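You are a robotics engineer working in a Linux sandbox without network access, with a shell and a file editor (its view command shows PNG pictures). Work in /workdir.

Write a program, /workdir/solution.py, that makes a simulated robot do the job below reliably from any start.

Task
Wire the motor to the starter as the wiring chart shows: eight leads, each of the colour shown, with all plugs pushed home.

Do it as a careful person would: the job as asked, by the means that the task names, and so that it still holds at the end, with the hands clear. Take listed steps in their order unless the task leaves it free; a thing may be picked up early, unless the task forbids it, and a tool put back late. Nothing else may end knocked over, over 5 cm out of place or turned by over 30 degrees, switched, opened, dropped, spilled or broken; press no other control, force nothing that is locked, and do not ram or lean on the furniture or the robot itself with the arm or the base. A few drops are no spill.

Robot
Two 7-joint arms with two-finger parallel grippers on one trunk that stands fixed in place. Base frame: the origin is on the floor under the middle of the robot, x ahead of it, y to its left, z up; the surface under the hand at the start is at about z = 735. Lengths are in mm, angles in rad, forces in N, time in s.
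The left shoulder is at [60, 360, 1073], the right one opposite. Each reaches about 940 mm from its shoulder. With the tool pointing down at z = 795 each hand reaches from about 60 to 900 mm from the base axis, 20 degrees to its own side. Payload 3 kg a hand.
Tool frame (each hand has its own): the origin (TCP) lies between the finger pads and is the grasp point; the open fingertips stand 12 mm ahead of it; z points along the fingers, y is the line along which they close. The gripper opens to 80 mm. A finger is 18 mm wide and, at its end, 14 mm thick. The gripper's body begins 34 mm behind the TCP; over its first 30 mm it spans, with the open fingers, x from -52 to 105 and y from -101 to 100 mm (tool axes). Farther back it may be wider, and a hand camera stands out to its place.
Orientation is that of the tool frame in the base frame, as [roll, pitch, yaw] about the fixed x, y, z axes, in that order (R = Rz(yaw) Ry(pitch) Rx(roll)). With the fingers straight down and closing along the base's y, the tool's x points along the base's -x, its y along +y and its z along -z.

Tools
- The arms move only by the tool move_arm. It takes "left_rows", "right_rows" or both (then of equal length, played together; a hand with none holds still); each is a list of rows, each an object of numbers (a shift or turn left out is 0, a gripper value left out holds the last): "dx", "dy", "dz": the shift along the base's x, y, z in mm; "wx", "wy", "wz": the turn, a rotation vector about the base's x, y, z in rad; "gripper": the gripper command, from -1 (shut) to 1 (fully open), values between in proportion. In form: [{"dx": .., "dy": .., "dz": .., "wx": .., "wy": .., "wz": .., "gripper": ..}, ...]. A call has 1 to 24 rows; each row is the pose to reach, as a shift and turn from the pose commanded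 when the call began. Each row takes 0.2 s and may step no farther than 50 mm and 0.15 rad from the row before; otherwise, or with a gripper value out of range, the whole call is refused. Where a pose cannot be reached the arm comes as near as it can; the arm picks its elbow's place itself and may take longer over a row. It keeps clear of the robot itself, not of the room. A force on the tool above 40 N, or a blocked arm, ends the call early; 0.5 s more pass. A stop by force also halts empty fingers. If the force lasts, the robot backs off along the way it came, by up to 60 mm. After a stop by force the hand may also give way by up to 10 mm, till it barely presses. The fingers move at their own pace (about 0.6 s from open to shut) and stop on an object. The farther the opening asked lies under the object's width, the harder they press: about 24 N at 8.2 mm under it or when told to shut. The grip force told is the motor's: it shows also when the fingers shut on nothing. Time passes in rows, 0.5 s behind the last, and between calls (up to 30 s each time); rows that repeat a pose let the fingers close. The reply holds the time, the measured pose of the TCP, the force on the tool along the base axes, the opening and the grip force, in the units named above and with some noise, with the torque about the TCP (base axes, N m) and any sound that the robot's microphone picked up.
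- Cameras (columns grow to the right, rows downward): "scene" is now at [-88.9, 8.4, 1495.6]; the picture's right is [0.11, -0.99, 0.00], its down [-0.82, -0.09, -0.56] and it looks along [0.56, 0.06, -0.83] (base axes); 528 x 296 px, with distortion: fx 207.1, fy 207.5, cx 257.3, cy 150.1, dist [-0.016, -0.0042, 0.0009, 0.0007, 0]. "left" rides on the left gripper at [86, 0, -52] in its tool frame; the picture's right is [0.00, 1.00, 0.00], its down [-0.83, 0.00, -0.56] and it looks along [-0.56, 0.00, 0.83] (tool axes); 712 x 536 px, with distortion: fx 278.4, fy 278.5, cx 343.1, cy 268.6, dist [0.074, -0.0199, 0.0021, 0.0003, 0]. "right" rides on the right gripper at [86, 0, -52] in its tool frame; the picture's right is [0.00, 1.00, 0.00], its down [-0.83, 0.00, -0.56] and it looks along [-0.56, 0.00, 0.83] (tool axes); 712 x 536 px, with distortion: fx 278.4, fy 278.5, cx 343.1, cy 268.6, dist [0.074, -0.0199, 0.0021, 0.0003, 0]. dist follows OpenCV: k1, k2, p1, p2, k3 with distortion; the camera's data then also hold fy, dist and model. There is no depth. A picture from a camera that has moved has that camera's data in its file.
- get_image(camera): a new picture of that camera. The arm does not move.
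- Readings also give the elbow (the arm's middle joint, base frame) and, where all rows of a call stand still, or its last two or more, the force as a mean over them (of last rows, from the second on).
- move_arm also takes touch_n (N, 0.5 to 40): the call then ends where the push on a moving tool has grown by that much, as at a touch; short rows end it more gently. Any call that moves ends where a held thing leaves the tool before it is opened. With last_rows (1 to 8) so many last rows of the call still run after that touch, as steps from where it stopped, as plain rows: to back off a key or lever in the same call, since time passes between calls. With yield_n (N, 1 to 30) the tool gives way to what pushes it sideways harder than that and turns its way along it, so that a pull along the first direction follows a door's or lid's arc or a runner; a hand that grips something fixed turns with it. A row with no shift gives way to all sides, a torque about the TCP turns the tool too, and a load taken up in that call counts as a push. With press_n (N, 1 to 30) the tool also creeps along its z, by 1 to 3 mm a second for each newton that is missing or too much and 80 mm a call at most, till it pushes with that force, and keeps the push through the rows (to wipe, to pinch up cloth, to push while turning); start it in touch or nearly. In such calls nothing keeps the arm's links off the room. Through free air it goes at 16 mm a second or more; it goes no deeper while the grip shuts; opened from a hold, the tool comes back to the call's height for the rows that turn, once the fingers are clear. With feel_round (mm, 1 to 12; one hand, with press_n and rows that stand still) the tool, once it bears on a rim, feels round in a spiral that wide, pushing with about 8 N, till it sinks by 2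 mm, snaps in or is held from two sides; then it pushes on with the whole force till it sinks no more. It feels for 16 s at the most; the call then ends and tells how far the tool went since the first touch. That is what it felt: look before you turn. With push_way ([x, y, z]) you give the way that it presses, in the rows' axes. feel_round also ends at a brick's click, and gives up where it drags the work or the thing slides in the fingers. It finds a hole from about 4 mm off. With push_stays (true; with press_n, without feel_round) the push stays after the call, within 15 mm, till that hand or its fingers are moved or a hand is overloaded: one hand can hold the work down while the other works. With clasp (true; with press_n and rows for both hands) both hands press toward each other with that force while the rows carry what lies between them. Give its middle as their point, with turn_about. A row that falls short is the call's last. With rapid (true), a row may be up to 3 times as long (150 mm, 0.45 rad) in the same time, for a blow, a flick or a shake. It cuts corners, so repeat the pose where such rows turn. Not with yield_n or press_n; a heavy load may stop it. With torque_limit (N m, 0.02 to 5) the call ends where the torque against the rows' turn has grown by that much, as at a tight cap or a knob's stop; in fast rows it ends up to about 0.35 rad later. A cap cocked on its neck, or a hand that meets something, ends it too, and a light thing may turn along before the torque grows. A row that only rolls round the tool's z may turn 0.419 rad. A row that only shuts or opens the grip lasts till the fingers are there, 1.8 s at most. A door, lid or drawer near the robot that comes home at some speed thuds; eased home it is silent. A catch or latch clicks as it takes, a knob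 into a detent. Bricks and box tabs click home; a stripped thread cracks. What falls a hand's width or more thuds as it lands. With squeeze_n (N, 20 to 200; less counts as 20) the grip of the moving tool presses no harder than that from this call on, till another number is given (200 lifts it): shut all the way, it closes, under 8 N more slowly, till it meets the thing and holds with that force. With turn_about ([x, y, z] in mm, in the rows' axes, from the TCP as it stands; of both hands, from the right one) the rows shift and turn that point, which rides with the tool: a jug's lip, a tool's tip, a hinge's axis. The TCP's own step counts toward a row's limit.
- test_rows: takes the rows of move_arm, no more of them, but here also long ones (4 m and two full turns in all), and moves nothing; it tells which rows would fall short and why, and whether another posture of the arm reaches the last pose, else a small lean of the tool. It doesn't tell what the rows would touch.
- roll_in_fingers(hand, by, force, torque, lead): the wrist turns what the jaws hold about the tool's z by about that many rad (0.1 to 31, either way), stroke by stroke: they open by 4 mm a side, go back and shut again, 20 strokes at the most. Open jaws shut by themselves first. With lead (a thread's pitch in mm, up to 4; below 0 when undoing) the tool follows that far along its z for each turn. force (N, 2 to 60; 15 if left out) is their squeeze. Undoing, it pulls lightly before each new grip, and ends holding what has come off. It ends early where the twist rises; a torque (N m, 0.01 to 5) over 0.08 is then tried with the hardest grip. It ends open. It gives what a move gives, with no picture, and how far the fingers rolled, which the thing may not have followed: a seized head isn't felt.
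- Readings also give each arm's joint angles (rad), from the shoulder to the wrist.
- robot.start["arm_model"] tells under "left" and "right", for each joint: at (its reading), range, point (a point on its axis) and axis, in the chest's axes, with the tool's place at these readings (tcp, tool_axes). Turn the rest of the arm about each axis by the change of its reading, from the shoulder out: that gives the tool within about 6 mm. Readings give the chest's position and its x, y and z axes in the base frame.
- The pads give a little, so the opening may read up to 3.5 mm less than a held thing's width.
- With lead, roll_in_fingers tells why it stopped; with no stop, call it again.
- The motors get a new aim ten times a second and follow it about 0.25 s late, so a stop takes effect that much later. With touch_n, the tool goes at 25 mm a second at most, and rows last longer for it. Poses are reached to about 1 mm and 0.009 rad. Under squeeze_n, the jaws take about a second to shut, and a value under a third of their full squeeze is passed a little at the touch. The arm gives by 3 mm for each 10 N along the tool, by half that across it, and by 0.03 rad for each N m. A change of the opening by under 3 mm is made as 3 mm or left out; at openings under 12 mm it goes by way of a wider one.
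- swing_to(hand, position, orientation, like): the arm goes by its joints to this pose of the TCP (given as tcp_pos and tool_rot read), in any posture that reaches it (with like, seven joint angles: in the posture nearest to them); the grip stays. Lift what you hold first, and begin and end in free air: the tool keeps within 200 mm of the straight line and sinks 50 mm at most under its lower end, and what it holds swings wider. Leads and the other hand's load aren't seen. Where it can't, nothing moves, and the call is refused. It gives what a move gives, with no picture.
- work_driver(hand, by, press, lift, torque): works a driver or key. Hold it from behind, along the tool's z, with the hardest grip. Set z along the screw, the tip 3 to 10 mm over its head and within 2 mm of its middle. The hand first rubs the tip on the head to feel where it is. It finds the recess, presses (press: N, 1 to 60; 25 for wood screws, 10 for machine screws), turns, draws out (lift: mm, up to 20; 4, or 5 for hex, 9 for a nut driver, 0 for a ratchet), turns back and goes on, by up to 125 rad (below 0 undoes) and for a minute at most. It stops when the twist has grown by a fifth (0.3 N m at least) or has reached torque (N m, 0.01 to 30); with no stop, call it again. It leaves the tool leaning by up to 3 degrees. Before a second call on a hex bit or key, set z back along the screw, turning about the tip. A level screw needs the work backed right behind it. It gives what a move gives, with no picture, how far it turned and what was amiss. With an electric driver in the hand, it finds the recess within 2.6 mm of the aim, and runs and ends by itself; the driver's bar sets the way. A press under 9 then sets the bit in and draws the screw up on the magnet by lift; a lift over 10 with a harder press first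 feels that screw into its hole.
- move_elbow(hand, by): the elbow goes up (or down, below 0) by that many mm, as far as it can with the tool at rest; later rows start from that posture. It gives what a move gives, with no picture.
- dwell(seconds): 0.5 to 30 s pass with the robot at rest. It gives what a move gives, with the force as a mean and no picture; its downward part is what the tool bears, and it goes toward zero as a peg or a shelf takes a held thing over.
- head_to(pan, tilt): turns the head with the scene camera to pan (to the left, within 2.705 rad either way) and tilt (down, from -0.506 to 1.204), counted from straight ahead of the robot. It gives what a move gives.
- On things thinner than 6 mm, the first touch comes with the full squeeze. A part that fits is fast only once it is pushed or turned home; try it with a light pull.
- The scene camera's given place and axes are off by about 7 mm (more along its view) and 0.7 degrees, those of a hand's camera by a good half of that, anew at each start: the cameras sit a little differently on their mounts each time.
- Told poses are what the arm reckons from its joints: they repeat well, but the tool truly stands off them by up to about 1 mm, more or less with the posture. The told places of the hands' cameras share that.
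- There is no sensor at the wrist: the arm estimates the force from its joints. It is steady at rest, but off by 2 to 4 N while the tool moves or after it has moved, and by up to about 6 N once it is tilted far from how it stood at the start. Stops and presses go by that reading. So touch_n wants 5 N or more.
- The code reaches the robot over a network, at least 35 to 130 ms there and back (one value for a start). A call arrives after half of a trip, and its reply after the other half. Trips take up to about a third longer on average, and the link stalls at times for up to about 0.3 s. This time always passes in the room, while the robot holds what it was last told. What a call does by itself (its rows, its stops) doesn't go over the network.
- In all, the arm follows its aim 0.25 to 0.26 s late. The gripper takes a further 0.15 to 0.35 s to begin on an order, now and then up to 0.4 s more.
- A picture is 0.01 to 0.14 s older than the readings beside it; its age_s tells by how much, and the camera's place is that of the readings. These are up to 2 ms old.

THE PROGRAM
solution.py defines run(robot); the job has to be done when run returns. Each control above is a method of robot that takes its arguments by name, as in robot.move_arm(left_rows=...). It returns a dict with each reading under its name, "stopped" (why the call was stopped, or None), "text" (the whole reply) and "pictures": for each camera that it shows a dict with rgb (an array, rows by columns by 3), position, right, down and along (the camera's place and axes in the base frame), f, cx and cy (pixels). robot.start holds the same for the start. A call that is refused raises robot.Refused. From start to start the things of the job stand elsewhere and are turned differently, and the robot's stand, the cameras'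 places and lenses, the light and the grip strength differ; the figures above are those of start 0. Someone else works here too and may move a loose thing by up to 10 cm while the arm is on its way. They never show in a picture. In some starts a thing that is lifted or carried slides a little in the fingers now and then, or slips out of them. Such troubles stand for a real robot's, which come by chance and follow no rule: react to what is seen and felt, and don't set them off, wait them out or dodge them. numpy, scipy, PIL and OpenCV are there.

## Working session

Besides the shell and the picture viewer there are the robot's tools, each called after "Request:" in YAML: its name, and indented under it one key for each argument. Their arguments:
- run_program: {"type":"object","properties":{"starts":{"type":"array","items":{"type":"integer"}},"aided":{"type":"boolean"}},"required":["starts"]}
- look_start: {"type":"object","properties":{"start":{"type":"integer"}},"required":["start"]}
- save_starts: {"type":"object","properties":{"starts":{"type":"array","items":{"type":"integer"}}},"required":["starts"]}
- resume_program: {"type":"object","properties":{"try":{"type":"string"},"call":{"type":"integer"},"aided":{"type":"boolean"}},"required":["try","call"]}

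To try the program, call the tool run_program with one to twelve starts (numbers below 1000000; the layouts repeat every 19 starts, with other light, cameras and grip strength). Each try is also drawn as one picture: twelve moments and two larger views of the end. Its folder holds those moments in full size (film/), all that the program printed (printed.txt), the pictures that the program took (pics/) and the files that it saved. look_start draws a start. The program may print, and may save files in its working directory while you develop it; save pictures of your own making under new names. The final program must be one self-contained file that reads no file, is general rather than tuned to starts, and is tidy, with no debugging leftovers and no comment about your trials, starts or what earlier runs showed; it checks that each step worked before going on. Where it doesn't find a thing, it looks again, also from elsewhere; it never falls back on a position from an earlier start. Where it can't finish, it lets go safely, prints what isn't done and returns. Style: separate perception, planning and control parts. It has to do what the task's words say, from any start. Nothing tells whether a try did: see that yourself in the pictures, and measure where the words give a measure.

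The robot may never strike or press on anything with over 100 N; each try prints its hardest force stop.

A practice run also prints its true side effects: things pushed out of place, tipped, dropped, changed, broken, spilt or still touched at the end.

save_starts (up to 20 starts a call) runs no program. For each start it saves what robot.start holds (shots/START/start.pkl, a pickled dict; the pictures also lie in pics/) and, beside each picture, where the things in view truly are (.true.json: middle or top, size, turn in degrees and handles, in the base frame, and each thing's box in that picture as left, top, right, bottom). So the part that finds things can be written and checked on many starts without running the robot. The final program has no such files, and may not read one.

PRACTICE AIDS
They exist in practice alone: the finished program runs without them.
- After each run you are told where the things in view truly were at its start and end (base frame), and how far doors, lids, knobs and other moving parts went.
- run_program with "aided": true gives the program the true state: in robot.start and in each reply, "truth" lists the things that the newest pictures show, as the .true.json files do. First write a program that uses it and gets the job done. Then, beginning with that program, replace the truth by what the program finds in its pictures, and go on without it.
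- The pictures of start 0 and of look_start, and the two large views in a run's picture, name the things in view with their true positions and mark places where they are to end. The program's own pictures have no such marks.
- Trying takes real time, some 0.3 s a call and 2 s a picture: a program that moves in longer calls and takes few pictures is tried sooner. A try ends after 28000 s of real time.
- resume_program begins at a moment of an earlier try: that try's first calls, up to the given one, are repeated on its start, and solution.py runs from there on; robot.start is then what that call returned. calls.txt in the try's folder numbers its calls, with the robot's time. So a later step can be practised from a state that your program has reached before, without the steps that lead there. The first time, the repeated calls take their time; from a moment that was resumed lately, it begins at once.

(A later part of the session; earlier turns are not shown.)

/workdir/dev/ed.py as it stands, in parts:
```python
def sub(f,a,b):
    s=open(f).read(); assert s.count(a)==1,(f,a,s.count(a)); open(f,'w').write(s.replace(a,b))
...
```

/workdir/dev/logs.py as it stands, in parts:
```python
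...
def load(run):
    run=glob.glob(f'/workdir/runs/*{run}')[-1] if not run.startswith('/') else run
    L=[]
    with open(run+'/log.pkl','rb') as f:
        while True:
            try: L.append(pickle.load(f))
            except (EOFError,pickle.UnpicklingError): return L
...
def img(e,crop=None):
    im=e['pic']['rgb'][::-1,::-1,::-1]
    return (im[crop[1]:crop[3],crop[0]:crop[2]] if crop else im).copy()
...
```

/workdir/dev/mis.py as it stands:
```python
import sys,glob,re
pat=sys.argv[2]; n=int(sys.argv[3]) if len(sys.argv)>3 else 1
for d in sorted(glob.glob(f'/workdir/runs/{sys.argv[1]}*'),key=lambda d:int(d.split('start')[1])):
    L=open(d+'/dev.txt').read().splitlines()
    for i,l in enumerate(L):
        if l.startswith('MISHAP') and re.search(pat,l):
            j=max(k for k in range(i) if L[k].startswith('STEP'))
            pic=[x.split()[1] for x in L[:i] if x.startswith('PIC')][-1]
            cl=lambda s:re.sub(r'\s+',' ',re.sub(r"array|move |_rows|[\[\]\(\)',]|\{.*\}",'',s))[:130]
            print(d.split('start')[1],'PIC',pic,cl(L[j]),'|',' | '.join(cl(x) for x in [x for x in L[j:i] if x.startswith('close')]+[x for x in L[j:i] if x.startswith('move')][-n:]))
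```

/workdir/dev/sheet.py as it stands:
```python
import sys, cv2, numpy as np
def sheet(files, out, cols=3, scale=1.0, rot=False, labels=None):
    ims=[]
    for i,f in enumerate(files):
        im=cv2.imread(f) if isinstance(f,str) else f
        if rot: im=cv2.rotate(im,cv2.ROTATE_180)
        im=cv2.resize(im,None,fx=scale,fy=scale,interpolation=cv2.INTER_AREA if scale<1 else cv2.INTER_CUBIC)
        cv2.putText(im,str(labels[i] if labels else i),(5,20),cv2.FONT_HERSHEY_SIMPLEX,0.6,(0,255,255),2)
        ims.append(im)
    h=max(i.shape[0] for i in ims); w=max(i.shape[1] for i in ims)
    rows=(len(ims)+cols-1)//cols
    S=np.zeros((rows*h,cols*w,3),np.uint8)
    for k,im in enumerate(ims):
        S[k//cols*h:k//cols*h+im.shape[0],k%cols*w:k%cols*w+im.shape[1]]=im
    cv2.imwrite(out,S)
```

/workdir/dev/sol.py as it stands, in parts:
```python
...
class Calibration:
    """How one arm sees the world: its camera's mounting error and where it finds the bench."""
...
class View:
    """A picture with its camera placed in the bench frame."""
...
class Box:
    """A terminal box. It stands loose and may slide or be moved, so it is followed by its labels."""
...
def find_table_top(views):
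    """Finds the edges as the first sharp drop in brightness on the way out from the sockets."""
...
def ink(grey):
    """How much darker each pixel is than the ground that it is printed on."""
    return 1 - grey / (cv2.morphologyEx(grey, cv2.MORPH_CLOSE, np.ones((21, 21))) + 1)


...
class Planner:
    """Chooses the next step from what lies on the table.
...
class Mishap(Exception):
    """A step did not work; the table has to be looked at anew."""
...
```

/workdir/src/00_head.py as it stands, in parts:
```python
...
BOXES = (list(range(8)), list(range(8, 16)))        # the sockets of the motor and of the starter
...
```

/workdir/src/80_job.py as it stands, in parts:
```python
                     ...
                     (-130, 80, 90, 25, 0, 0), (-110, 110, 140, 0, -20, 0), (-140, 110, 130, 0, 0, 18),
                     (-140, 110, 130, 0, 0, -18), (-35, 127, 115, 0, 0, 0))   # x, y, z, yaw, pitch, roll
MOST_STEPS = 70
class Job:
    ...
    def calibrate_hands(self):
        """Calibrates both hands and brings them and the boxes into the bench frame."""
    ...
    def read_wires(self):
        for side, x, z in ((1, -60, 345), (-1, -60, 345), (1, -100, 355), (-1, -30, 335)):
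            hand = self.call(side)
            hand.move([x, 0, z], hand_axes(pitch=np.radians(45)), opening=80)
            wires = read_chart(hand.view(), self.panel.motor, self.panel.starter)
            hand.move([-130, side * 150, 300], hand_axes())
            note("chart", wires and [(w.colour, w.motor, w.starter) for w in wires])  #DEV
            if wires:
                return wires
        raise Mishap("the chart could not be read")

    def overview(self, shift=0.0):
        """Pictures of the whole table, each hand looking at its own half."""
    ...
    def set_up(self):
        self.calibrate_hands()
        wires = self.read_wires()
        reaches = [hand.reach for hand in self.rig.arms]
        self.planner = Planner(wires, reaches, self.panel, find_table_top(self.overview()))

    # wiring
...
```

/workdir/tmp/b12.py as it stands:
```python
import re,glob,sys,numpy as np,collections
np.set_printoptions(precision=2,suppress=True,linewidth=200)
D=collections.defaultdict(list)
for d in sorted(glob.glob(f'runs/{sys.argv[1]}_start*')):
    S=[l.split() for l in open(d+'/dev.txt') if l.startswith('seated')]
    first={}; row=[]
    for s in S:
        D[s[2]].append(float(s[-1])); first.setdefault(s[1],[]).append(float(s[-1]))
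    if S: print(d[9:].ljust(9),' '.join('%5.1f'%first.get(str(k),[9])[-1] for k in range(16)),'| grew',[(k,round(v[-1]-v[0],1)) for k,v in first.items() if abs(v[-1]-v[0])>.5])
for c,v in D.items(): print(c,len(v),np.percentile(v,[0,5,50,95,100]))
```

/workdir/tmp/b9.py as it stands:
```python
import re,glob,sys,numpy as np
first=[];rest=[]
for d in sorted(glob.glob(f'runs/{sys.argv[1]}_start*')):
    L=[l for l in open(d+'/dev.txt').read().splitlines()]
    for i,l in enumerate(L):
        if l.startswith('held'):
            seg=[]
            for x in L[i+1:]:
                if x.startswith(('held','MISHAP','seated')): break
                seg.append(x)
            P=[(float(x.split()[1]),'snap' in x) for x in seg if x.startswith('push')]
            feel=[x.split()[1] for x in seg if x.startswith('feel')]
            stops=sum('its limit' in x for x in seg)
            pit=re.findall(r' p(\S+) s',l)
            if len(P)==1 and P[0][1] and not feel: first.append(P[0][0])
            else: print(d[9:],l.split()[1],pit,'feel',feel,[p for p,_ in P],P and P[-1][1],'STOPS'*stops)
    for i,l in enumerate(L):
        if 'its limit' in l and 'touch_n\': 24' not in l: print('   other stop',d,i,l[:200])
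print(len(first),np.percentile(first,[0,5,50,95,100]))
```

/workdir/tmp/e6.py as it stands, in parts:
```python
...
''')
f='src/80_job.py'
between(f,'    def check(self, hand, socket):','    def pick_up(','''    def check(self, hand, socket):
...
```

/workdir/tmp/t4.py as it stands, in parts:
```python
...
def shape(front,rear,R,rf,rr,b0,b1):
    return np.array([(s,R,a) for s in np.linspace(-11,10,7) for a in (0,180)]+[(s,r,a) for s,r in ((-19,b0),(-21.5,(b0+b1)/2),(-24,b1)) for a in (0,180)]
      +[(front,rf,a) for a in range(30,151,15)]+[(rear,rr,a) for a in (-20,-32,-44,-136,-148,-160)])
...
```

View /workdir/tmp/s0.png

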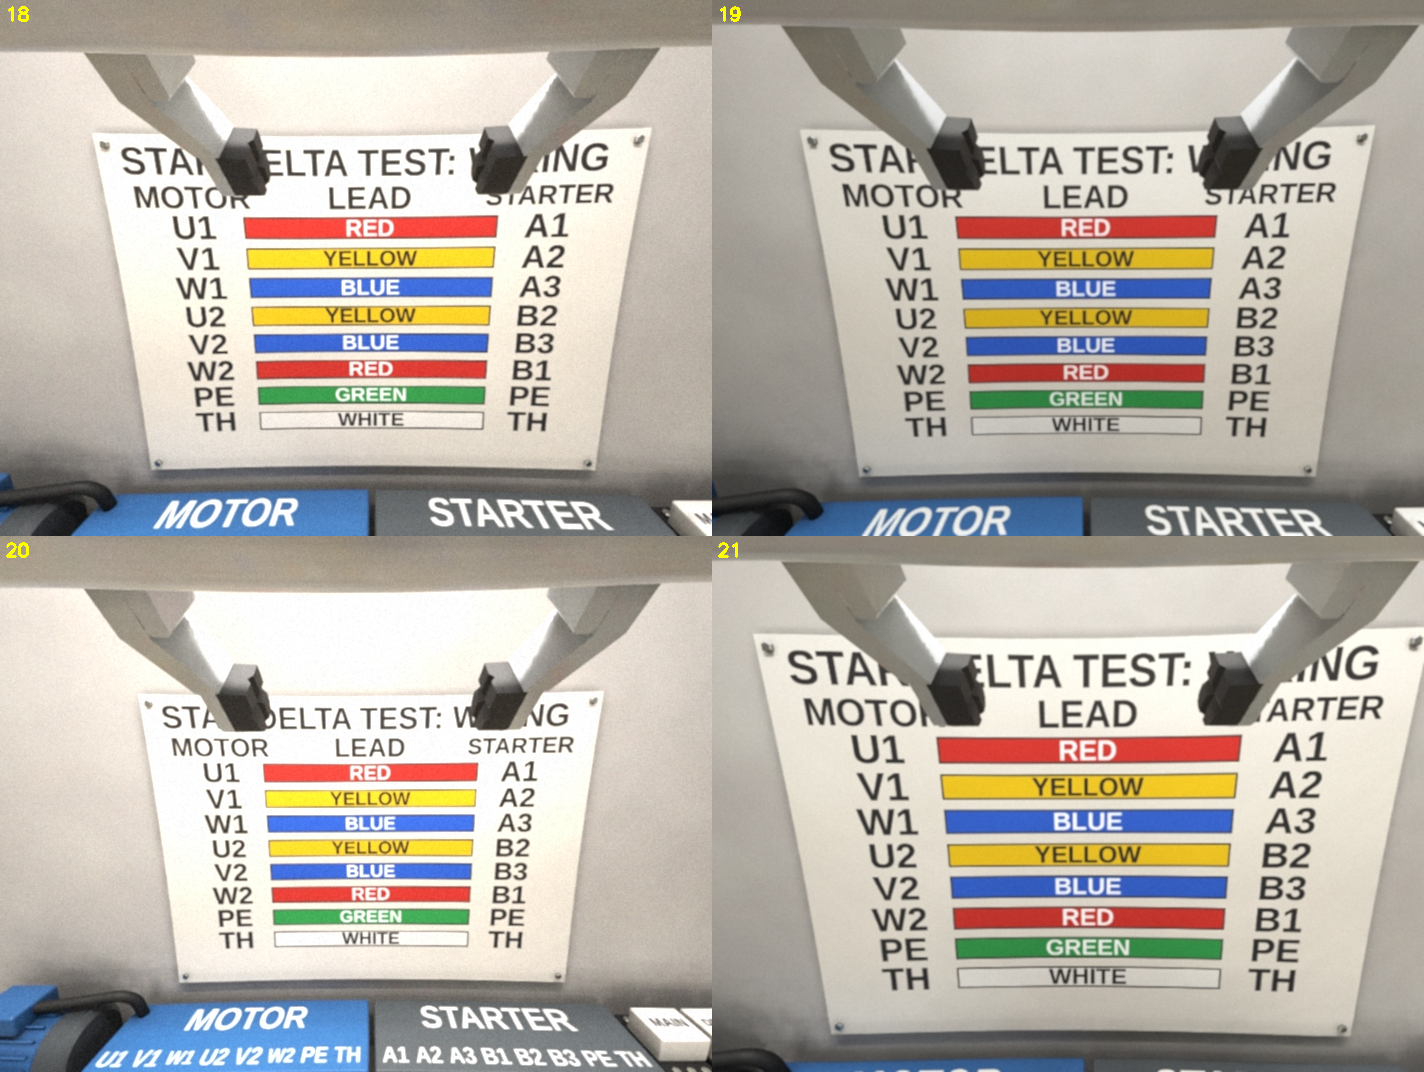

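```bash
cd /workdir && cat src/10_view.py; cat dev/logs.py
```

```text
# ----------------------------------------------------------------------------- perception: cameras

@dataclass
class Calibration:
    """How one arm sees the world: its camera's mounting error and where it finds the bench."""
    mount: np.ndarray = field(default_factory=lambda: np.zeros(6))
    bench: np.ndarray = field(default_factory=lambda: np.array([0.0, 0.0, TABLE_HEIGHT, 0.0]))
    gains: np.ndarray = field(default_factory=lambda: np.ones(3))

    @property
    def turn(self):
        return Rotation.from_rotvec([0, 0, self.bench[3]])

    def to_bench(self, point):
        return self.turn.apply(np.asarray(point, float) - self.bench[:3], inverse=True)

    def to_base(self, point):
        return self.turn.apply(np.asarray(point, float)) + self.bench[:3]


class View:
    """A picture with its camera placed in the bench frame."""

    def __init__(self, picture, calibration):
        told = np.array([picture["right"], picture["down"], picture["along"]], float)
        axes = Rotation.from_rotvec(calibration.mount[3:]).as_matrix().T @ told
        self.axes = axes @ calibration.turn.as_matrix()
        self.origin = calibration.to_bench(picture["position"] + calibration.mount[:3] @ told)
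        self.focal = np.array([picture["f"], picture.get("fy", picture["f"])], float)
        self.centre = np.array([picture["cx"], picture["cy"]], float)
        self.distortion = np.asarray(picture.get("dist", np.zeros(5)), float)
        self.picture = picture
        self.gains = calibration.gains
        self._layers = {}

    def project(self, points):
        """Pixel places of points; those out of the lens's field land far outside the picture."""
        q = (np.asarray(points) - self.origin) @ self.axes.T
        depth = np.maximum(q[..., 2], 1e-3)
        x, y = q[..., 0] / depth, q[..., 1] / depth
        r2 = np.minimum(x * x + y * y, 3.5)
        k1, k2, p1, p2, k3 = self.distortion
        radial = 1 + r2 * (k1 + r2 * (k2 + r2 * k3))
        x, y = np.clip(x, -3, 3), np.clip(y, -3, 3)
        u = x * radial + 2 * p1 * x * y + p2 * (r2 + 2 * x * x)
        v = y * radial + p1 * (r2 + 2 * y * y) + 2 * p2 * x * y
        return np.stack([u, v], axis=-1) * self.focal + self.centre

    def shows(self, points, margin=3):
        pixels = self.project(points)
        size = np.array(self.picture["rgb"].shape[1::-1])
        return np.all((pixels > margin) & (pixels < size - 1 - margin), axis=-1)

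    def shows_past_fingers(self, points):
        """Whether points lie in that part of the picture which the fingers never cover."""
        return self.shows(points) & (self.project(points)[..., 1] < self.centre[1] + 0.28 * self.focal[1])

    def layer(self, name):
        """The white-balanced picture ("rgb"), its brightness ("grey", "light") or one colour's strength."""
        if name not in self._layers:
            if name == "rgb":
                made = self.picture["rgb"].astype(np.float32) * self.gains.astype(np.float32)
            elif name == "grey":
                made = self.layer("rgb").mean(axis=2)
            elif name == "light":
                made = 6.0 * np.log(brightest(self.layer("rgb")) + 15)
            else:
                made = colour_strength(self.layer("rgb"), name)
            self._layers[name] = made
        return self._layers[name]

    def dim_to(self, other, name):
        """Lowers a layer to its values in another picture, so that what rides with the camera stands out."""
        self._layers[name] = np.minimum(self.layer(name), other.layer(name))

    def sample(self, name, pixels):
        return interpolate(self.layer(name), pixels, borderMode=cv2.BORDER_REPLICATE)

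    def rectify(self, name, corner, right, down, size, step):
        """The layer as it lies on a plane, from corner on over size (width, height)."""
        return self.sample(name, self.project(plane_grid(corner, right, down, size, step)))


def interpolate(image, pixels, **border):
    """The image's values at pixel places (column, row) of any shape."""
    grid = np.asarray(pixels, np.float32).reshape(-1, pixels.shape[-2], 2)
    values = cv2.remap(image.astype(np.float32, copy=False), grid, None, cv2.INTER_LINEAR, **border)
    return values.reshape(pixels.shape[:-1] + image.shape[2:])


def brightest(rgb):
    return np.maximum(np.maximum(rgb[..., 0], rgb[..., 1]), rgb[..., 2])


def dimmest(rgb):
    return np.minimum(np.minimum(rgb[..., 0], rgb[..., 1]), rgb[..., 2])


def colour_excess(rgb, colour):
    """How much more of a lead's colour a pixel has than grey; for white, how much light of all kinds."""
    red, green, blue = np.moveaxis(rgb, -1, 0)
    if colour == "red":
        return 1.6 * (red - 1.25 * green)
    if colour == "yellow":
        return 2.0 * (np.minimum(red, green) - blue)
    if colour == "blue":
        return 2.0 * (blue - np.maximum(red, green))
    if colour == "green":
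        return 2.4 * (green - np.maximum(red, blue))
    return dimmest(rgb)


def colour_strength(rgb, colour):
    """A measure that is about 1 higher on a lead of this colour than on the table, in any light."""
    if colour == "white":
        return 3.0 * np.log(dimmest(rgb) + 15)
    return np.maximum(colour_excess(rgb, colour), 0) / (brightest(rgb) + 20)


def plane_grid(corner, right, down, size, step):
    across, along = (np.arange(0, length + step / 2, step, dtype=np.float32) for length in size)
    return corner + across[None, :, None] * right + along[:, None, None] * down


def best_match(picture, template, least, mask=None):
    """The (column, row) at which the template fits into the picture, or None if it fits nowhere."""
    match = np.nan_to_num(cv2.matchTemplate(picture, template, cv2.TM_CCOEFF_NORMED, mask=mask), posinf=0, neginf=0)
    _, top, _, (column, row) = cv2.minMaxLoc(match)
    if top < least or not (0 < row < match.shape[0] - 1 and 0 < column < match.shape[1] - 1):
        return None
    before, _, after = np.array([match[row, column - 1:column + 2], match[row - 1:row + 2, column]]).T
    return [column, row] + 0.5 * (before - after) / np.minimum(before - 2 * top + after, -1e-9)


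# ----------------------------------------------------------------------------- perception: sockets

def ring_template(step):
    """A socket's black ring on the light front, and the mask that leaves out its hole."""
    offsets = np.arange(-RING_WINDOW, RING_WINDOW + step / 2, step)
    radius = np.hypot(*np.meshgrid(offsets, offsets)).astype(np.float32)
    return np.clip(radius - RING_RADIUS + 0.5, 0, 1), ((radius > 3.8) & (radius < RING_WINDOW)).astype(np.float32)


def find_socket_rows(view):
    """For motor and starter, the rough frame (x, y, z, yaw) in which it stands as in SOCKETS; else None."""
    template, _ = ring_template(1.0)
    places = np.array([[(x, y, SOCKET_HEIGHT) for y in range(700, -500, -1)] for x in range(350, 950, 2)])
    size = (places.shape[1] - 1 + 2 * RING_WINDOW, 2 * RING_WINDOW)
    strips = (view.rectify("grey", first + RING_WINDOW * (Y + Z), -Y, -Z, size, 1.0) for first in places[:, 0])
    likeness = np.vstack([cv2.matchTemplate(strip, template, cv2.TM_CCOEFF_NORMED) for strip in strips])
    rings = cv2.dilate(np.maximum(likeness - 0.4, 0) * view.shows(places), np.ones((1, 3)))
    yaws = np.radians(np.arange(-30, 31))
    totals = np.array([sum(np.roll(rings, (round(y * np.sin(yaw) / 2), round(y * np.cos(yaw))), axis=(0, 1))
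                           for y in SOCKET_Y[:8] - SOCKET_Y[:8].mean()) for yaw in yaws])
    rows = []
    for _ in range(2):
        turn, row, column = np.unravel_index(totals.argmax(), totals.shape)
        if totals[turn, row, column] < 2.5:
            return None
        rows.append((column, places[row, column], yaws[turn]))
        totals[:, :, max(column - 220, 0):column + 220] = 0
    return [np.append(middle - hand_axes(yaw).apply(SOCKETS[sockets].mean(axis=0)), yaw)
            for sockets, (_, middle, yaw) in zip(BOXES, sorted(rows, key=lambda found: found[0]))]


def bench_frame(frames):
    """One frame for boxes that stand out of line: as the squarer one is turned, as deep as the rear one."""
    frames = np.array(frames)
    yaw = min(frames[:, 3], key=abs)
    middle = frames[:, :3].mean(axis=0)
    return np.append(middle + np.max((frames[:, :3] - middle) @ heading(yaw)) * heading(yaw), yaw)


def measure_ring(view, socket, reach):
    """Where on the front plane the socket's black ring is seen, or None if it is hidden."""
    step, span = 0.25, RING_WINDOW + reach
    if not view.shows(SOCKETS[socket], margin=15):
        return None
    template, mask = ring_template(step)
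    patch = view.rectify("grey", SOCKETS[socket] + span * (Y + Z), -Y, -Z, (2 * span, 2 * span), step)
    found = best_match(patch, template, 0.86, mask)
    return None if found is None else SOCKETS[socket] - (found * step - reach) @ [Y, Z]


def calibrate(pictures, frames, own):
    """Fits the camera's mounting and both boxes' frames to the rings in pictures of one box, the own one.

    Gives the calibration in that box's frame, or None if the fit is bad.
    """
    def unpack(p):
        return [Calibration(p[:6], np.array([x, y, p[6], yaw])) for x, y, yaw in p[7:].reshape(2, 3)]

    guess = np.concatenate([np.zeros(6), [TABLE_HEIGHT], np.array(frames)[:, [0, 1, 3]].ravel()])
    spread = np.array([6.0, 6, 6, 0.015, 0.015, 0.015, 3, 50, 50, 0.1, 50, 50, 0.1])
    fitted = guess
    for reach in (13, 8, 4):
        seen = []
        for picture, box in product(pictures, range(2)):
            view = View(picture, unpack(fitted)[box])
            rings = {s: ring for s in BOXES[box] if (ring := measure_ring(view, s, reach)) is not None}
            if rings:
                seen.append((picture, box, list(rings), view.project(np.array(list(rings.values())))))

        def misfit(p):
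            errors = [(View(picture, unpack(p)[box]).project(SOCKETS[sockets]) - pixels).ravel()
                      for picture, box, sockets, pixels in seen]
            return np.concatenate([0.3 * (p - guess) / spread] + errors)

        result = least_squares(misfit, fitted, loss="soft_l1", f_scale=0.4, x_scale=spread)
        fitted = result.x
    found = [socket for _, _, sockets, _ in seen for socket in sockets]
    close = np.sum(np.abs(result.fun[len(guess):]) < 1.0) / 2
    note("rings", len(found), close, np.abs(result.fun).max())  #DEV
    good = close > max(0.9 * len(found), 4 * len(pictures)) and set(found) >= set(BOXES[own])
    return unpack(fitted)[own] if good else None


def white_balance(view, sockets):
    """Channel gains that make a box's light grey front neutral."""
    front = view.rectify("rgb", SOCKETS[sockets[0]] - 12 * Z, -Y, -Z, (210, 12), 2.0) / view.gains
    colour = np.median(front.reshape(-1, 3), axis=0)
    return colour.mean() / colour


class Box:
    """A terminal box. It stands loose and may slide or be moved, so it is followed by its labels."""
    FINE, COARSE = 0.4, 1.5         # the grain of the pictures of one label and of the whole row

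    def __init__(self, sockets, view):
        """The view is given in the frame in which the box stands as in SOCKETS."""
        self.sockets = sockets
        self.middle = SOCKETS[sockets].mean(axis=0)
        self.pose = np.zeros(3)
        self.lost = False
        self.labels = [self.label(view, socket) for socket in sockets]
        self.lettering = self.label_row(view, self.pose, 0.0)

    @property
    def yaw(self):
        return self.pose[2]

    def place(self, points, pose=None):
        """Where points of the box, given as if it stood as in SOCKETS, are now."""
        x, y, yaw = self.pose if pose is None else pose
        return self.middle + [x, y, 0] + Rotation.from_rotvec(yaw * Z).apply(points - self.middle)

    def put(self, middle, yaw):
        self.pose, self.lost = np.append((middle - self.middle)[:2], yaw), False

    def label(self, view, socket, margin=0.0):
        size = LABEL_SIZE + 2 * margin
        corner = self.place(LABELS[socket] + size / 2 @ [Y, Z])
        return view.rectify("grey", corner, heading(self.yaw - np.pi / 2), -Z, size, self.FINE)

    def label_row(self, view, pose, margin):
        size = LABEL_SIZE + [np.ptp(SOCKET_Y[self.sockets]) + 2 * margin, 0]
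        corner = self.place(LABELS[self.sockets].mean(axis=0) + size / 2 @ [Y, Z], pose)
        return view.rectify("grey", corner, heading(pose[2] - np.pi / 2), -Z, size, self.COARSE)

    def follow(self, view):
        """Takes the box's pose from a close picture; tells whether enough labels were found for that."""
        for reach in (14.0, 2.8):
            sockets, pixels = [], []
            for socket, label in zip(self.sockets, self.labels):
                found = best_match(self.label(view, socket, reach), label, 0.87)
                if found is not None and view.shows(self.place(LABELS[socket]), margin=20):
                    sockets.append(socket)
                    pixels.append(view.project(self.place(LABELS[socket] - (found * self.FINE - reach) @ [Y, Z])))
            if len(sockets) < 3:
                return False

            def misfit(pose):
                return np.append(view.project(self.place(LABELS[sockets], pose)) - pixels, 10 * (pose[2] - self.yaw))

            self.pose = least_squares(misfit, self.pose, loss="soft_l1", f_scale=0.4, x_scale=[1, 1, 0.01]).x
        return True

    def search(self, view):
        """Looks for the whole row of labels in a wide picture, after the box has been moved far."""
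        margin, matches = 130, []
        for x, yaw in product(np.arange(-120, 30, 2.5), np.radians(np.arange(-30, 31, 2))):
            row = self.label_row(view, (x, 0.0, yaw), margin)
            match = cv2.matchTemplate(row, self.lettering, cv2.TM_CCOEFF_NORMED)[0]
            matches.append((match.max(), x, yaw, margin - match.argmax() * self.COARSE))
        score, x, yaw, across = max(matches)
        note("search", score, x, np.degrees(yaw), across)  #DEV
        if score > 0.6:
            self.put(self.middle + x * X + across * heading(yaw + np.pi / 2), yaw)


@dataclass
class Panel:
    """The two terminal boxes as they now stand."""
    motor: Box
    starter: Box

    def box_of(self, socket):
        return self.motor if socket in self.motor.sockets else self.starter

    @property
    def sockets(self):
        return np.vstack([box.place(SOCKETS[box.sockets]) for box in (self.motor, self.starter)])

    def distance(self, points):
        """How far points lie before the boxes' fronts."""
        x, y, _ = self.sockets[::-1].T
        return np.interp(points[..., 1], y, x) - points[..., 0]
import pickle,glob,sys
sys.path.insert(0,'/workdir/dev')
import numpy as np, cv2, sol
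from sheet import sheet
def load(run):
    run=glob.glob(f'/workdir/runs/*{run}')[-1] if not run.startswith('/') else run
    L=[]
    with open(run+'/log.pkl','rb') as f:
        while True:
            try: L.append(pickle.load(f))
            except (EOFError,pickle.UnpicklingError): return L
def view(e): return sol.View(e['pic'],sol.Calibration(*e['cal']))
def img(e,crop=None):
    im=e['pic']['rgb'][::-1,::-1,::-1]
    return (im[crop[1]:crop[3],crop[0]:crop[2]] if crop else im).copy()
if __name__=='__main__':
    L=load(sys.argv[1]); idx=list(eval(sys.argv[2])); cols=int(sys.argv[3]); sc=float(sys.argv[4]); crop=eval(sys.argv[5]) if len(sys.argv)>5 else None
    sheet([img(L[i],crop) for i in idx],'/workdir/tmp/s0.png',cols,sc,False,idx)
```

```bash
cd /workdir && cat > tmp/c1.py <<'E'
import sys; sys.path.insert(0,'dev')
from logs import *
L=load('024_start33')
cal=sol.Calibration(*L[18]['cal'])
v=sol.View(L[8]['pic'],cal)
b=sol.Box(sol.BOXES[0],v)
lab=np.hstack([np.pad(l,2) for l in b.labels])
inkk=np.hstack([np.pad(sol.ink(l),2) for l in b.labels])*255
top=cv2.resize(np.vstack([lab,inkk]).clip(0,255).astype(np.uint8),None,fx=2,fy=2)
im=img(L[8]); im=cv2.resize(im,(top.shape[1],int(536*top.shape[1]/712)))
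cv2.imwrite('tmp/s0.png',np.vstack([cv2.cvtColor(top,cv2.COLOR_GRAY2BGR),im]))
E
python3 tmp/c1.py
```

```text
(no output)
```

View /workdir/tmp/s0.png

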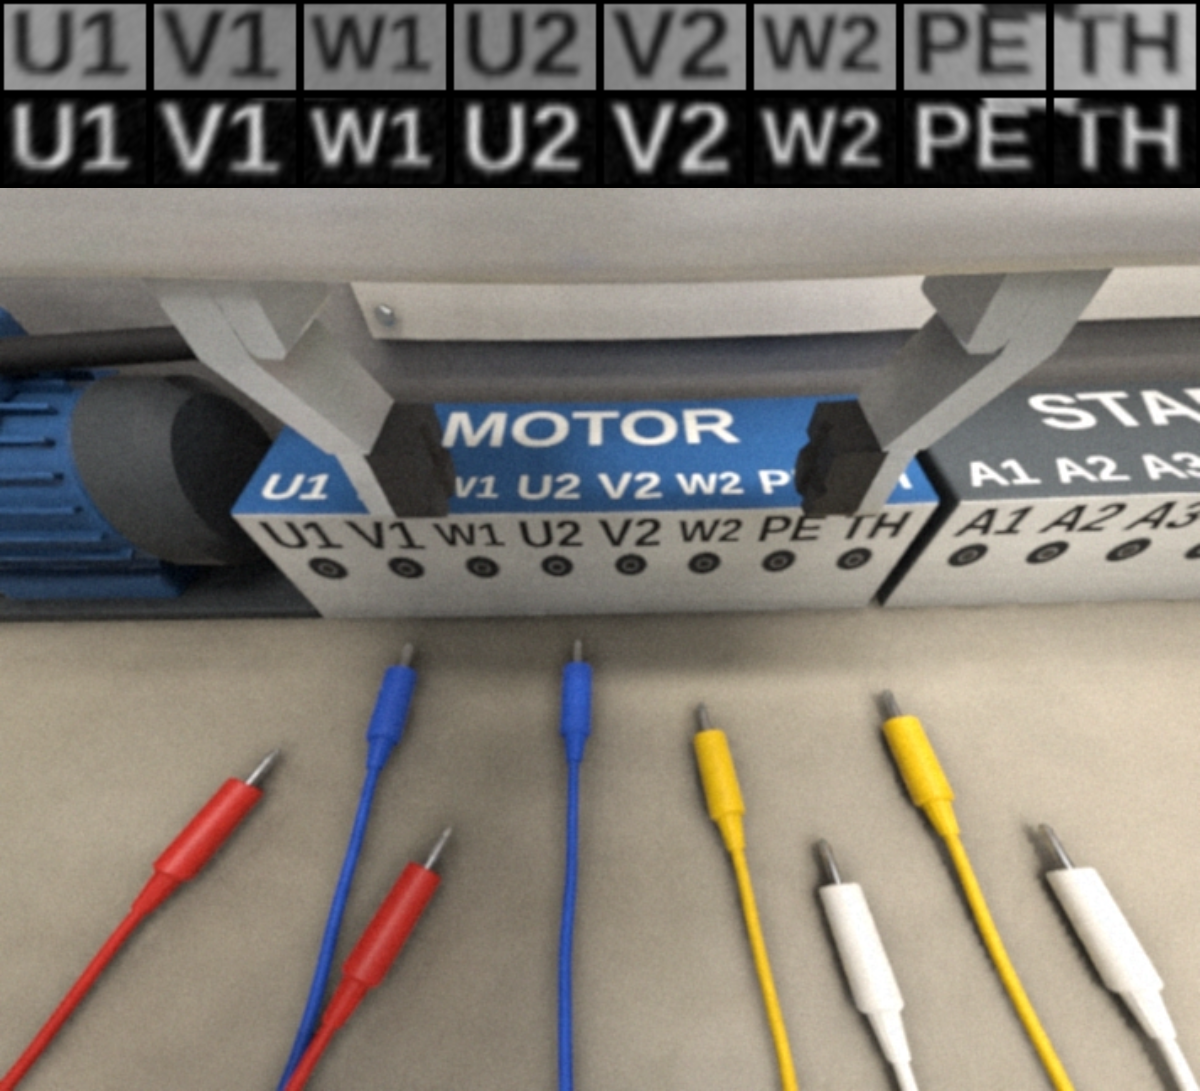

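```bash
cd /workdir && python3 - <<'E'
import sys; sys.path.insert(0,'dev')
from ed import sub
f='src/80_job.py'
sub(f,'(-35, 127, 115, 0, 0, 0)','(-28, 127, 121, 0, 0, 0)')
sub(f,'''            if wires:
                return wires
        raise Mishap("the chart could not be read")
''','''            if wires:
                return wires
        return None
''')
sub(f,'''        self.calibrate_hands()
        wires = self.read_wires()
        reaches = [hand.reach for hand in self.rig.arms]
        self.planner = Planner(wires, reaches, self.panel, find_table_top(self.overview()))
''','''        for _ in range(2):
            self.calibrate_hands()
            if wires := self.read_wires():
                reaches = [hand.reach for hand in self.rig.arms]
                self.planner = Planner(wires, reaches, self.panel, find_table_top(self.overview()))
                return
        raise Mishap("the chart could not be read")
''')
E
python3 tmp/b9.py 024 | cut -c1-200 | head -70; python3 tmp/b12.py 024 | cut -c1-200; grep -h "^cal" runs/024*/dev.txt | cut -c1-70; grep -c "^press" runs/024*/dev.txt
```

```text
start15 blue ['-0.2', '2.6'] feel ['10.44'] [14.6] True 
start15 red ['0.2', '-0.1'] feel ['9.63'] [15.75] True 
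start15 yellow ['0.0', '-0.3'] feel ['9.88'] [14.74] True 
start15 red ['-0.2', '-0.9'] feel ['9.06'] [13.51] True 
start15 blue ['0.0', '-0.9'] feel ['9.11'] [14.06] True 
start15 white ['0.4', '-0.8'] feel ['7.67'] [14.13] True 
start15 yellow ['-0.1', '0.3'] feel ['8.82'] [13.64] True 
start17 blue ['-0.1', '-0.0'] feel ['9.27'] [14.39] True 
start17 blue ['-0.0', '0.1'] feel ['9.30'] [14.24] True 
start19 blue ['-0.1', '0.0'] feel ['8.99'] [13.75] True 
start19 red ['-4.0', '-4.1'] feel ['9.98'] [14.95] True 
start19 yellow ['0.3', '-0.2'] feel ['9.06'] [14.19] True 
start19 red ['0.2', '1.3'] feel ['8.43'] [13.35] True 
start19 white ['0.0', '-1.4'] feel ['10.07'] [11.4, 15.31] True 
start2 blue ['-0.1', '0.1'] feel ['8.75'] [13.91] True 
start2 red ['-0.4', '-0.7'] feel ['9.47'] [14.21] True 
start2 red ['-0.0', '-0.4'] feel ['9.11'] [13.85] True 
start2 green ['0.2', '5.6'] feel ['9.89'] [14.54] True 
start2 white ['0.1', '3.6'] feel ['9.70'] [15.14] True 
start20 red ['-0.3', '-0.7'] feel ['8.83'] [13.76] True 
start20 yellow ['-4.2', '-6.9'] feel ['6.70'] [9.45, 9.5, 9.48, 9.48, 9.48, 11.65] True 
start20 red ['0.2', '0.1'] feel ['9.22'] [13.8] True 
start20 blue ['0.1', '0.1'] feel ['8.14'] [12.87] True 
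start20 green ['-0.1', '3.5'] feel ['8.26'] [13.69] True 
start20 green ['-0.1', '-0.2'] feel ['9.12'] [13.58] True 
start20 white ['0.1', '3.4'] feel [] [12.73, 13.72, 15.12, 17.95, 20.95] True 
start22 blue ['-4.0', '-4.2'] feel ['8.39'] [13.05] True 
start23 yellow ['0.1', '0.0'] feel ['8.76'] [13.39] True 
start23 yellow ['-0.1', '0.1'] feel ['8.99'] [13.72] True 
start23 blue ['-0.3', '-4.3'] feel ['6.75'] [11.88] True 
start23 red ['-4.9', '-5.3'] feel ['8.44'] [13.67] True 
start23 red ['-0.0', '-0.1'] feel ['8.56'] [13.19] True 
start23 white ['-0.2', '2.9'] feel [] [12.91, 16.96] True 
start23 yellow ['-5.6', '-6.2'] feel ['8.77'] [13.6] True 
start24 red ['-8.0', '-8.5'] feel ['9.25'] [14.19] True 
start24 white ['-0.3', '3.0'] feel [] [14.19, 16.78] True 
start24 blue ['0.2', '0.6'] feel ['9.10'] [13.65] True 
start25 red ['0.1', '-0.2'] feel ['8.17'] [13.01] True 
start25 red ['-0.1', '-1.0'] feel ['10.16'] [13.48, 15.88] True 
start25 blue ['0.1', '0.5'] feel ['8.09'] [12.95] True 
start25 red ['0.3', '0.0'] feel ['9.31'] [14.33] True 
start25 white ['0.2', '0.9'] feel ['10.91'] [15.86] True 
start25 yellow ['-0.1', '-0.3'] feel ['9.05'] [14.29] True 
start28 blue ['-0.1', '0.1'] feel ['9.91'] [14.17] True 
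start28 red ['0.3', '0.2'] feel ['7.95'] [12.81] True 
start28 yellow ['-0.2', '1.1'] feel ['5.34'] [11.67] True 
start28 yellow ['-3.6', '-4.0'] feel ['5.51'] [10.76] True 
start28 red ['0.5', '1.4'] feel ['8.49'] [12.85] True 
start28 red ['0.2', '0.8'] feel ['7.03'] [12.68] True 
start28 red ['5.3', '9.0'] feel ['7.95'] [12.81] True 
start28 green ['1.7', '1.0'] feel ['4.56'] [9.6] True 
start28 green ['0.2', '1.0'] feel ['7.20'] [13.84] True 
start28 white ['-0.1', '0.9'] feel ['6.92'] [13.63] True 
start28 blue ['-0.3', '-0.0'] feel ['4.95'] [10.4] True 
start28 yellow ['0.0', '-0.3'] feel ['4.77'] [10.04] True 
start30 white ['0.1', '2.7'] feel ['7.79'] [14.43] True 
start30 red ['-0.0', '-0.5'] feel ['9.28'] [13.54] True 
start30 yellow ['-0.3', '0.4'] feel ['9.27'] [14.3] True 
120 [11.5    12.8845 13.79   14.8275 15.49  ]
start15     0.1   0.1   0.0  -0.2   0.3   0.1  -0.2  -0.1  -0.2  -0.1   0.0   0.1  -0.3   0.0  -0.3  -0.4 | grew []
start17    -0.3  -0.1   0.1  -0.3   0.2  -0.1  -0.2  -0.3  -0.3  -0.2  -0.0  -0.2  -0.2  -0.1  -0.3  -0.1 | grew []
start19     0.1  -0.0   0.3   0.3   0.2   0.2   0.1  -0.2  -0.2   0.1   0.2   0.1   0.3   0.1   0.3  -0.0 | grew []
start2     -0.0   0.2   0.3   0.1   0.1   0.2   0.1  -0.1  -0.3  -0.1  -0.0  -0.2  -0.2  -0.2   0.0  -0.2 | grew [('5', 0.6)]
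start20    -0.2   0.1   0.0  -0.1  -0.2  -0.1  -0.2  -0.0  -0.2  -0.1  -0.1  -0.1  -0.0   0.2  -0.0  -0.2 | grew []
start22    -0.1  -0.0  -0.0  -0.2  -0.2  -0.1  -0.3  -0.1  -0.2  -0.2  -0.0  -0.2  -0.2  -0.2  -0.2  -0.4 | grew []
start23    -0.0  -0.0   0.3  -0.1   0.3   0.2   0.2   0.5   0.0   0.3   0.1   0.0  -0.0   0.2   0.1  -0.0 | grew []
start24    -0.1   0.0   0.1   0.0   0.3   0.0  -0.2  -0.1   0.1   0.2   0.3   0.2   0.2   0.1   0.2  -0.0 | grew []
start25    -0.0  -0.2   0.2  -0.1   0.1  -0.0   0.1  -0.0   0.1   0.2  -0.0  -0.1   0.1   0.0  -0.3   0.1 | grew []
start28     0.3   0.1  -0.1   0.2  -0.2  -0.2   0.1   0.2  -0.1   0.3   0.4   0.4   0.3   0.4   0.5  -0.0 | grew [('10', 0.5)]
start30    -0.1  -0.1  -0.2  -0.3  -0.2  -0.3  -0.2   0.1  -0.1  -0.2  -0.3  -0.4  -0.0  -0.1  -0.3  -0.1 | grew []
blue 88 [-0.38 -0.24  0.04  0.36  0.54]
red 92 [-0.59 -0.35 -0.1   0.25  0.42]
yellow 89 [-0.43 -0.32 -0.05  0.3   1.26]
white 44 [-0.55 -0.42 -0.14  0.23  0.5 ]
green 44 [-0.6  -0.37 -0.07  0.29  0.52]
cal left (array([-4.3,  0.3,  2. ]), array([ 0.1,  0.3, -0.3]), array(
cal right (array([ 0.2, -1.7, -0.9]), array([-0.,  0.,  0.]), array([6
cal left (array([-0.2, -1.7, -0.1]), array([ 0.1,  0.4, -0.2]), array(
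cal right (array([0.5, 3.8, 2.5]), array([0. , 0.1, 0. ]), array([621.
cal left (array([0.2, 1. , 5.4]), array([-0.5,  0.2,  0. ]), array([57
cal right (array([2.6, 0.8, 0.8]), array([0.1, 0. , 0. ]), array([571.
cal left (array([ 2.1, -2.2,  1.2]), array([-0.3,  0.2,  0.2]), array(
cal right (array([-0.7, -3.4,  8.7]), array([-0.3,  0.1, -0.1]), array
cal left (array([-0.8, -5.1,  2. ]), array([ 0.1, -0.1, -0.4]), array(
cal right (array([4. , 1.7, 3.7]), array([-0.2,  0.1, -0.4]), array([6
cal left (array([0. , 1.9, 0. ]), array([-0.2,  0.1,  0.1]), array([52
cal right (array([ 2.1, -2.4,  9.3]), array([-0.1,  0.1,  0.1]), array
cal left (array([-1.6, -4.9,  3.8]), array([-0.4,  0. ,  0. ]), array(
cal right (array([ 3.4, -4.6,  5.9]), array([-0.5,  0.1,  0. ]), array
cal left (array([-2.8, -1.1, -0.7]), array([-0.2,  0.2,  0.4]), array(
cal right (array([2.9, 1.4, 0.1]), array([ 0. , -0.5, -0.2]), array([6
cal left (array([-1.6, -1.5,  4.1]), array([-0.2,  0. , -0.1]), array(
cal right (array([0.3, 2.7, 0.1]), array([ 0.2,  0.1, -0.1]), array([6
cal left (array([ 3. , -0.2, -0. ]), array([ 0.1,  0.1, -0.1]), array(
cal right (array([1. , 0.3, 1.5]), array([-0.3, -0.2,  0.2]), array([5
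cal left (array([ 0.2,  0.1, -2.8]), array([ 0.2, -0.1,  0.4]), array(
cal right (array([ 1.7, -1.8,  0.5]), array([-0.3,  0.3,  0.1]), array
cal left (array([-0.6,  3.4, -8.5]), array([-0.2,  0.5,  0.2]), array(
cal right (array([ 4.1,  2.3, -1.9]), array([-0.4,  0.3,  0. ]), array
runs/024_start15/dev.txt:0
runs/024_start17/dev.txt:0
runs/024_start19/dev.txt:0
runs/024_start2/dev.txt:0
runs/024_start20/dev.txt:0
runs/024_start22/dev.txt:0
runs/024_start23/dev.txt:0
runs/024_start24/dev.txt:0
runs/024_start25/dev.txt:0
runs/024_start28/dev.txt:1
runs/024_start30/dev.txt:0
runs/024_start33/dev.txt:0
```

```bash
cd /workdir && grep -E "^(STEP|held|probe|feel|push|press|seated|MISH|rings|boxpose)" runs/024_start28/dev.txt | cut -c1-125 | head -110; python3 dev/mis.py 024 "did not get" 8 | cut -c1-220
```

```text
rings 79 78.50 1.21
rings 82 82.00 0.61
boxpose [-0.4 -0.4] 0.19
boxpose [-0.4  0.4] 0.00
STEP -1 blue [-144. -222.    6.] y-15 p0.0 s1.18 -> None [array([ -85.4, -569. ,   40. ])] cost 8.47
STEP 1 yellow [-115.5   79.5    6. ] y7 p0.0 s1.23 -> None [array([-85.8, 567. ,  40. ])] cost 6.66
STEP -1 white [-108.   -19.5    6. ] y0 p0.0 s1.19 -> None [array([ -85.4, -529. ,   40. ])] cost 5.22
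STEP 1 blue [-58.5 199.5   6. ] y0 p0.0 s1.22 -> 2 [array([-80.6, 171.6, 140. ])] cost 0.00
held blue [ 3.9  0.  -7.6] y0 p-0.2 s0.76 | firm blue [ 3.6 -1.2 -7.6] y-0 p0.6 s0.99
probe 3.53 [-1.9 -0.7  1.1] [ 8.5 -0.2 -0.2]
push 14.00 [-15.4   2.8   4.1] heard: snap
seated 2 blue [-14.3 171.2  34.1] y0 p0.2 s0.70 out -0.38
STEP 1 blue [-213.  -72.    6.] y-98 p0.0 s1.20 -> 10 [] cost 0.00
held blue [ 3.3  0.  -8.8] y0 p-0.1 s0.77 | firm blue [ 2.9 -1.  -9. ] y0 p0.1 s1.00
probe 3.22 [-0.8  1.7  1.3] [ 8.5 -0.4 -0.3]
feel 9.91 [15.4  0.5  0.2]
push 14.17 [-8.1  2.3  2. ] heard: snap
seated 10 blue [-13.8 -82.1  34.1] y-1 p0.3 s0.68 out -0.10
STEP 1 red [-120.  237.    6.] y-15 p0.0 s1.14 -> 8 [array([-79.7, -22.4, 140. ])] cost 0.00
held red [ 3.   0.  -8.1] y0 p0.3 s0.76 | firm red [ 3.3 -1.1 -8.2] y0 p-0.1 s0.98
probe 4.39 [-3.  -0.5 -3.8] [ 9.8  0.1 -1. ]
push 15.38 [-9.3  1.8  0.3] heard: snap
seated 8 red [-13.2 -22.3  34. ] y-0 p0.2 s0.74 out -0.25
STEP 1 red [-204.   211.5    6. ] y98 p0.0 s1.08 -> 0 [] cost 0.00
held red [ 3.4  0.  -7.9] y0 p0.3 s0.77 | firm red [ 4.3 -1.  -7.4] y0 p0.2 s1.02
probe 3.02 [-5.5 -1.1  1.2] [ 8.2  0.6 -0.3]
feel 7.95 [13.3  1.3 -0.2]
push 12.81 [-16.6  -1.8   4.9] heard: snap
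seated 0 red [-12.7 231.6  34. ] y-0 p0.3 s0.75 out 0.07
STEP 1 yellow [-82.5 498.    6. ] y7 p0.0 s1.19 -> 9 [array([-79.3, -52.2, 140. ])] cost 0.00
held yellow [ 3.6  0.  -8.2] y0 p-0.2 s0.65 | firm yellow [ 4.  -0.9 -7.2] y0 p1.1 s1.01
probe -3.42 [ 0.1 -1.6  0.3] [ 1.5 -0.3  0.4]
feel 5.34 [10.4  3.8  2. ]
push 11.67 [-20.4   5.4   5.2] heard: snap
seated 9 yellow [ -8.4 -54.2  34.1] y-1 p0.3 s0.60 out 0.61
press 0.61 [-11.9   5.1   3.8] heard: snap
seated 9 yellow [ -8.9 -54.8  34. ] y-1 p0.1 s0.57 out 1.26
STEP 1 yellow [-205.5  129.     6. ] y82 p0.0 s1.16 -> 1 [] cost 0.00
held yellow [ 2.8  0.  -7.5] y0 p-3.6 s0.66 | firm yellow [ 3.7 -0.8 -6.8] y0 p-4.0 s1.04
probe -3.55 [ 1.4  0.5 -0.5] [ 1.4 -0.3 -0.2]
feel 5.51 [10.5  2.2  1.4]
push 10.76 [-1.2  0.4 -0.3] heard: snap
seated 1 yellow [-10.7 200.1  34.1] y-0 p0.3 s0.66 out -0.16
STEP -1 red [-102. -270.    6.] y22 p0.0 s1.11 -> 11 [array([ -74.7, -116.2,  140. ])] cost 0.36
held red [ 2.4  0.  -8.7] y0 p0.3 s0.72 | firm red [ 2.8  0.2 -8.9] y-0 p-0.1 s1.00
probe 3.54 [-8.1 -1.7 -1.7] [ 8.6 -0.6 -1.1]
push 13.60 [-18.5  -3.2   3.3] heard: snap
seated 11 red [ -13.6 -110.5   34. ] y-1 p-0.0 s0.69 out 0.42
STEP 1 red [ -13.2 -110.5   34. ] y-1 p0.0 s1.00 -> 5 [array([-77.2,  79.1, 140. ])] cost 8.31
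seated 11 red [  -9.3 -114.    34.1] y-1 p0.4 s0.68 out 0.34
held red [ 3.9  0.  -7. ] y0 p0.5 s0.68 | firm red [ 3.3 -1.4 -7. ] y-0 p1.4 s0.99
probe -0.94 [ 1.2 -0.9 -0.5] [ 4.3  0.1 -0.1]
feel 8.49 [13.8 -3.   0.7]
push 12.85 [-16.2   1.3   2.7] heard: snap
seated 5 red [-10.8  79.6  34.1] y1 p0.5 s0.70 out -0.06
STEP 1 red [-10.9  81.1  34. ] y0 p0.0 s1.00 -> 11 [array([ -74.7, -114.7,  140. ])] cost 8.18
seated 5 red [-10.6  79.5  34.1] y1 p0.4 s0.71 out -0.29
held red [ 3.6  0.  -8. ] y0 p0.2 s0.71 | firm red [ 3.9 -1.1 -7.3] y-0 p0.8 s0.95
probe -1.40 [-0.4 -0.4 -0.2] [ 3.2 -0.2 -0.2]
feel 7.03 [11.8  2.9  0.9]
push 12.68 [-14.7   6.1   3.5] heard: snap
seated 11 red [  -9.4 -113.4   34.1] y-1 p0.4 s0.71 out 0.16
STEP 1 red [-183.    10.5    6. ] y53 p0.0 s1.00 -> 5 [] cost 0.01
held red [ 2.6  0.  -7.8] y0 p5.3 s0.77 | firm red [ 5.5 -1.2 -8.2] y0 p9.0 s0.98
probe -1.43 [0.4 0.  0.6] [ 3.4 -0.5  0. ]
feel 7.95 [13.  -4.   1.7]
push 12.81 [-11.7   0.9   1.9] heard: snap
seated 5 red [-9.9 79.3 34.1] y1 p0.4 s0.69 out -0.19
STEP 1 green [-64.5 364.5   6. ] y-15 p0.0 s1.14 -> 14 [array([ -76.4, -204. ,  140. ])] cost 0.55
held green [ 3.1  0.  -7.7] y0 p1.7 s0.72 | firm green [ 3.3 -0.9 -8. ] y-0 p1.0 s0.98
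probe -4.34 [0.7 0.9 2.2] [0.5 0.  0.1]
feel 4.56 [ 9.4 -3.4  2.5]
push 9.60 [-0.9  1.   0.5] heard: snap
seated 14 green [ -10.7 -203.4   34.1] y-1 p0.3 s0.62 out 0.29
STEP 1 green [-184.5   46.5    6. ] y90 p0.0 s1.12 -> 6 [] cost 0.00
held green [ 2.8  0.  -8.4] y0 p0.2 s0.70 | firm green [ 4.2 -0.9 -7.5] y0 p1.0 s0.97
probe -1.88 [ 1.2 -0.1  1.4] [ 2.8 -0.6  0.5]
feel 7.20 [12.  -3.6  1.4]
push 13.84 [-9.5 -0.8 -5.1] heard: snap
seated 6 green [-7.2 48.3 34.1] y2 p0.3 s0.64 out -0.24
STEP -1 white [ -78. -531.    6.] y0 p0.0 s1.27 -> 15 [array([ -76.5, -231.3,  140. ])] cost 0.00
held white [ 3.1  0.  -7.6] y0 p0.0 s0.95 | firm white [ 4.1  0.7 -7.7] y0 p-1.8 s1.08
probe 4.35 [-4.1  0.8 -0.6] [ 9.4  0.5 -0.1]
push 15.13 [-12.4   1.9  -0.9] heard: snap
seated 15 white [ -15.3 -230.3   34. ] y-1 p0.0 s0.92 out -0.28
STEP 1 white [-213.    6.    6.] y90 p0.0 s1.13 -> 7 [] cost 0.00
held white [ 2.8  0.  -8.6] y0 p-0.1 s0.95 | firm white [ 4.3 -0.7 -7.9] y1 p0.9 s1.23
probe -1.54 [ 2.8 -1.3  1. ] [ 3.9 -0.8 -0.2]
feel 6.92 [12.5 -2.   1. ]
push 13.63 [-14.3   0.4   3.9] heard: snap
seated 7 white [-5.8 17.9 34. ] y2 p0.4 s0.98 out 0.19
STEP -1 blue [ -78.  -571.5    6. ] y7 p0.0 s1.20 -> 13 [array([ -79.6, -170.8,  140. ])] cost 0.13
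held blue [ 3.   0.  -7.4] y0 p-3.8 s0.72 | firm blue [ 1.2  0.2 -6.4] y0 p-6.9 s0.95
probe 4.26 [-3.8 -4.2  1.1] [ 9.1 -0.2 -0.1]
push 11.50 [-23.6  -6.7   5.6] heard: snap
seated 13 blue [ -14.  -170.4   34.1] y-1 p0.2 s0.64 out 0.54
STEP 1 blue [-186.   75.    6.] y90 p0.0 s1.20 -> 4 [] cost 0.00
held blue [ 3.8  0.  -8.2] y0 p-0.3 s0.72 | firm blue [ 3.2 -1.4 -5.8] y0 p-0.0 s0.93
probe -4.34 [ 1.1 -0.5  1.1] [ 0.6 -0.5  0. ]
feel 4.95 [10.  -2.2  2.7]
push 10.40 [ 0.3 -0.2 -1.1] heard: snap
seated 4 blue [ -7.1 107.1  34.1] y2 p0.5 s0.66 out -0.14
STEP -1 yellow [-169.5 -438.     6. ] y-22 p0.0 s1.18 -> 12 [array([ -78.7, -140.8,  140. ])] cost 0.25
held yellow [ 3.1  0.  -8.1] y0 p0.0 s0.63 | firm yellow [ 2.9  0.2 -8.2] y-0 p-0.0 s1.03
probe 4.00 [-7.7 -0.8 -1.2] [ 8.6 -0.1 -0.3]
push 13.38 [-18.5  -4.2   4.7] heard: snap
seated 12 yellow [ -13.4 -140.2   34. ] y-1 p0.1 s0.64 out 0.35
STEP 1 yellow [-211.5   39.     6. ] y90 p0.0 s1.14 -> 3 [] cost 0.00
held yellow [ 3.3  0.  -7.5] y0 p0.0 s0.69 | firm yellow [ 3.7 -1.  -7.4] y0 p-0.3 s1.00
probe -3.80 [-0.9 -1.3 -1.2] [ 1.6 -0.3 -0.1]
23 PIC 180 STEP -1 yellow -100.5 -459. 6. y-7 p0.0 s1.23 -> 12 -79.7 -142.2 140. cost 0.69 | close yellow -105.3 -457.5 6. y-7 p-0.0 s0.68 crowd 0.00 back 3.00 lean 0.00 | right -107.2 -456.7 34.2 0 1115.80 | right -108.
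```

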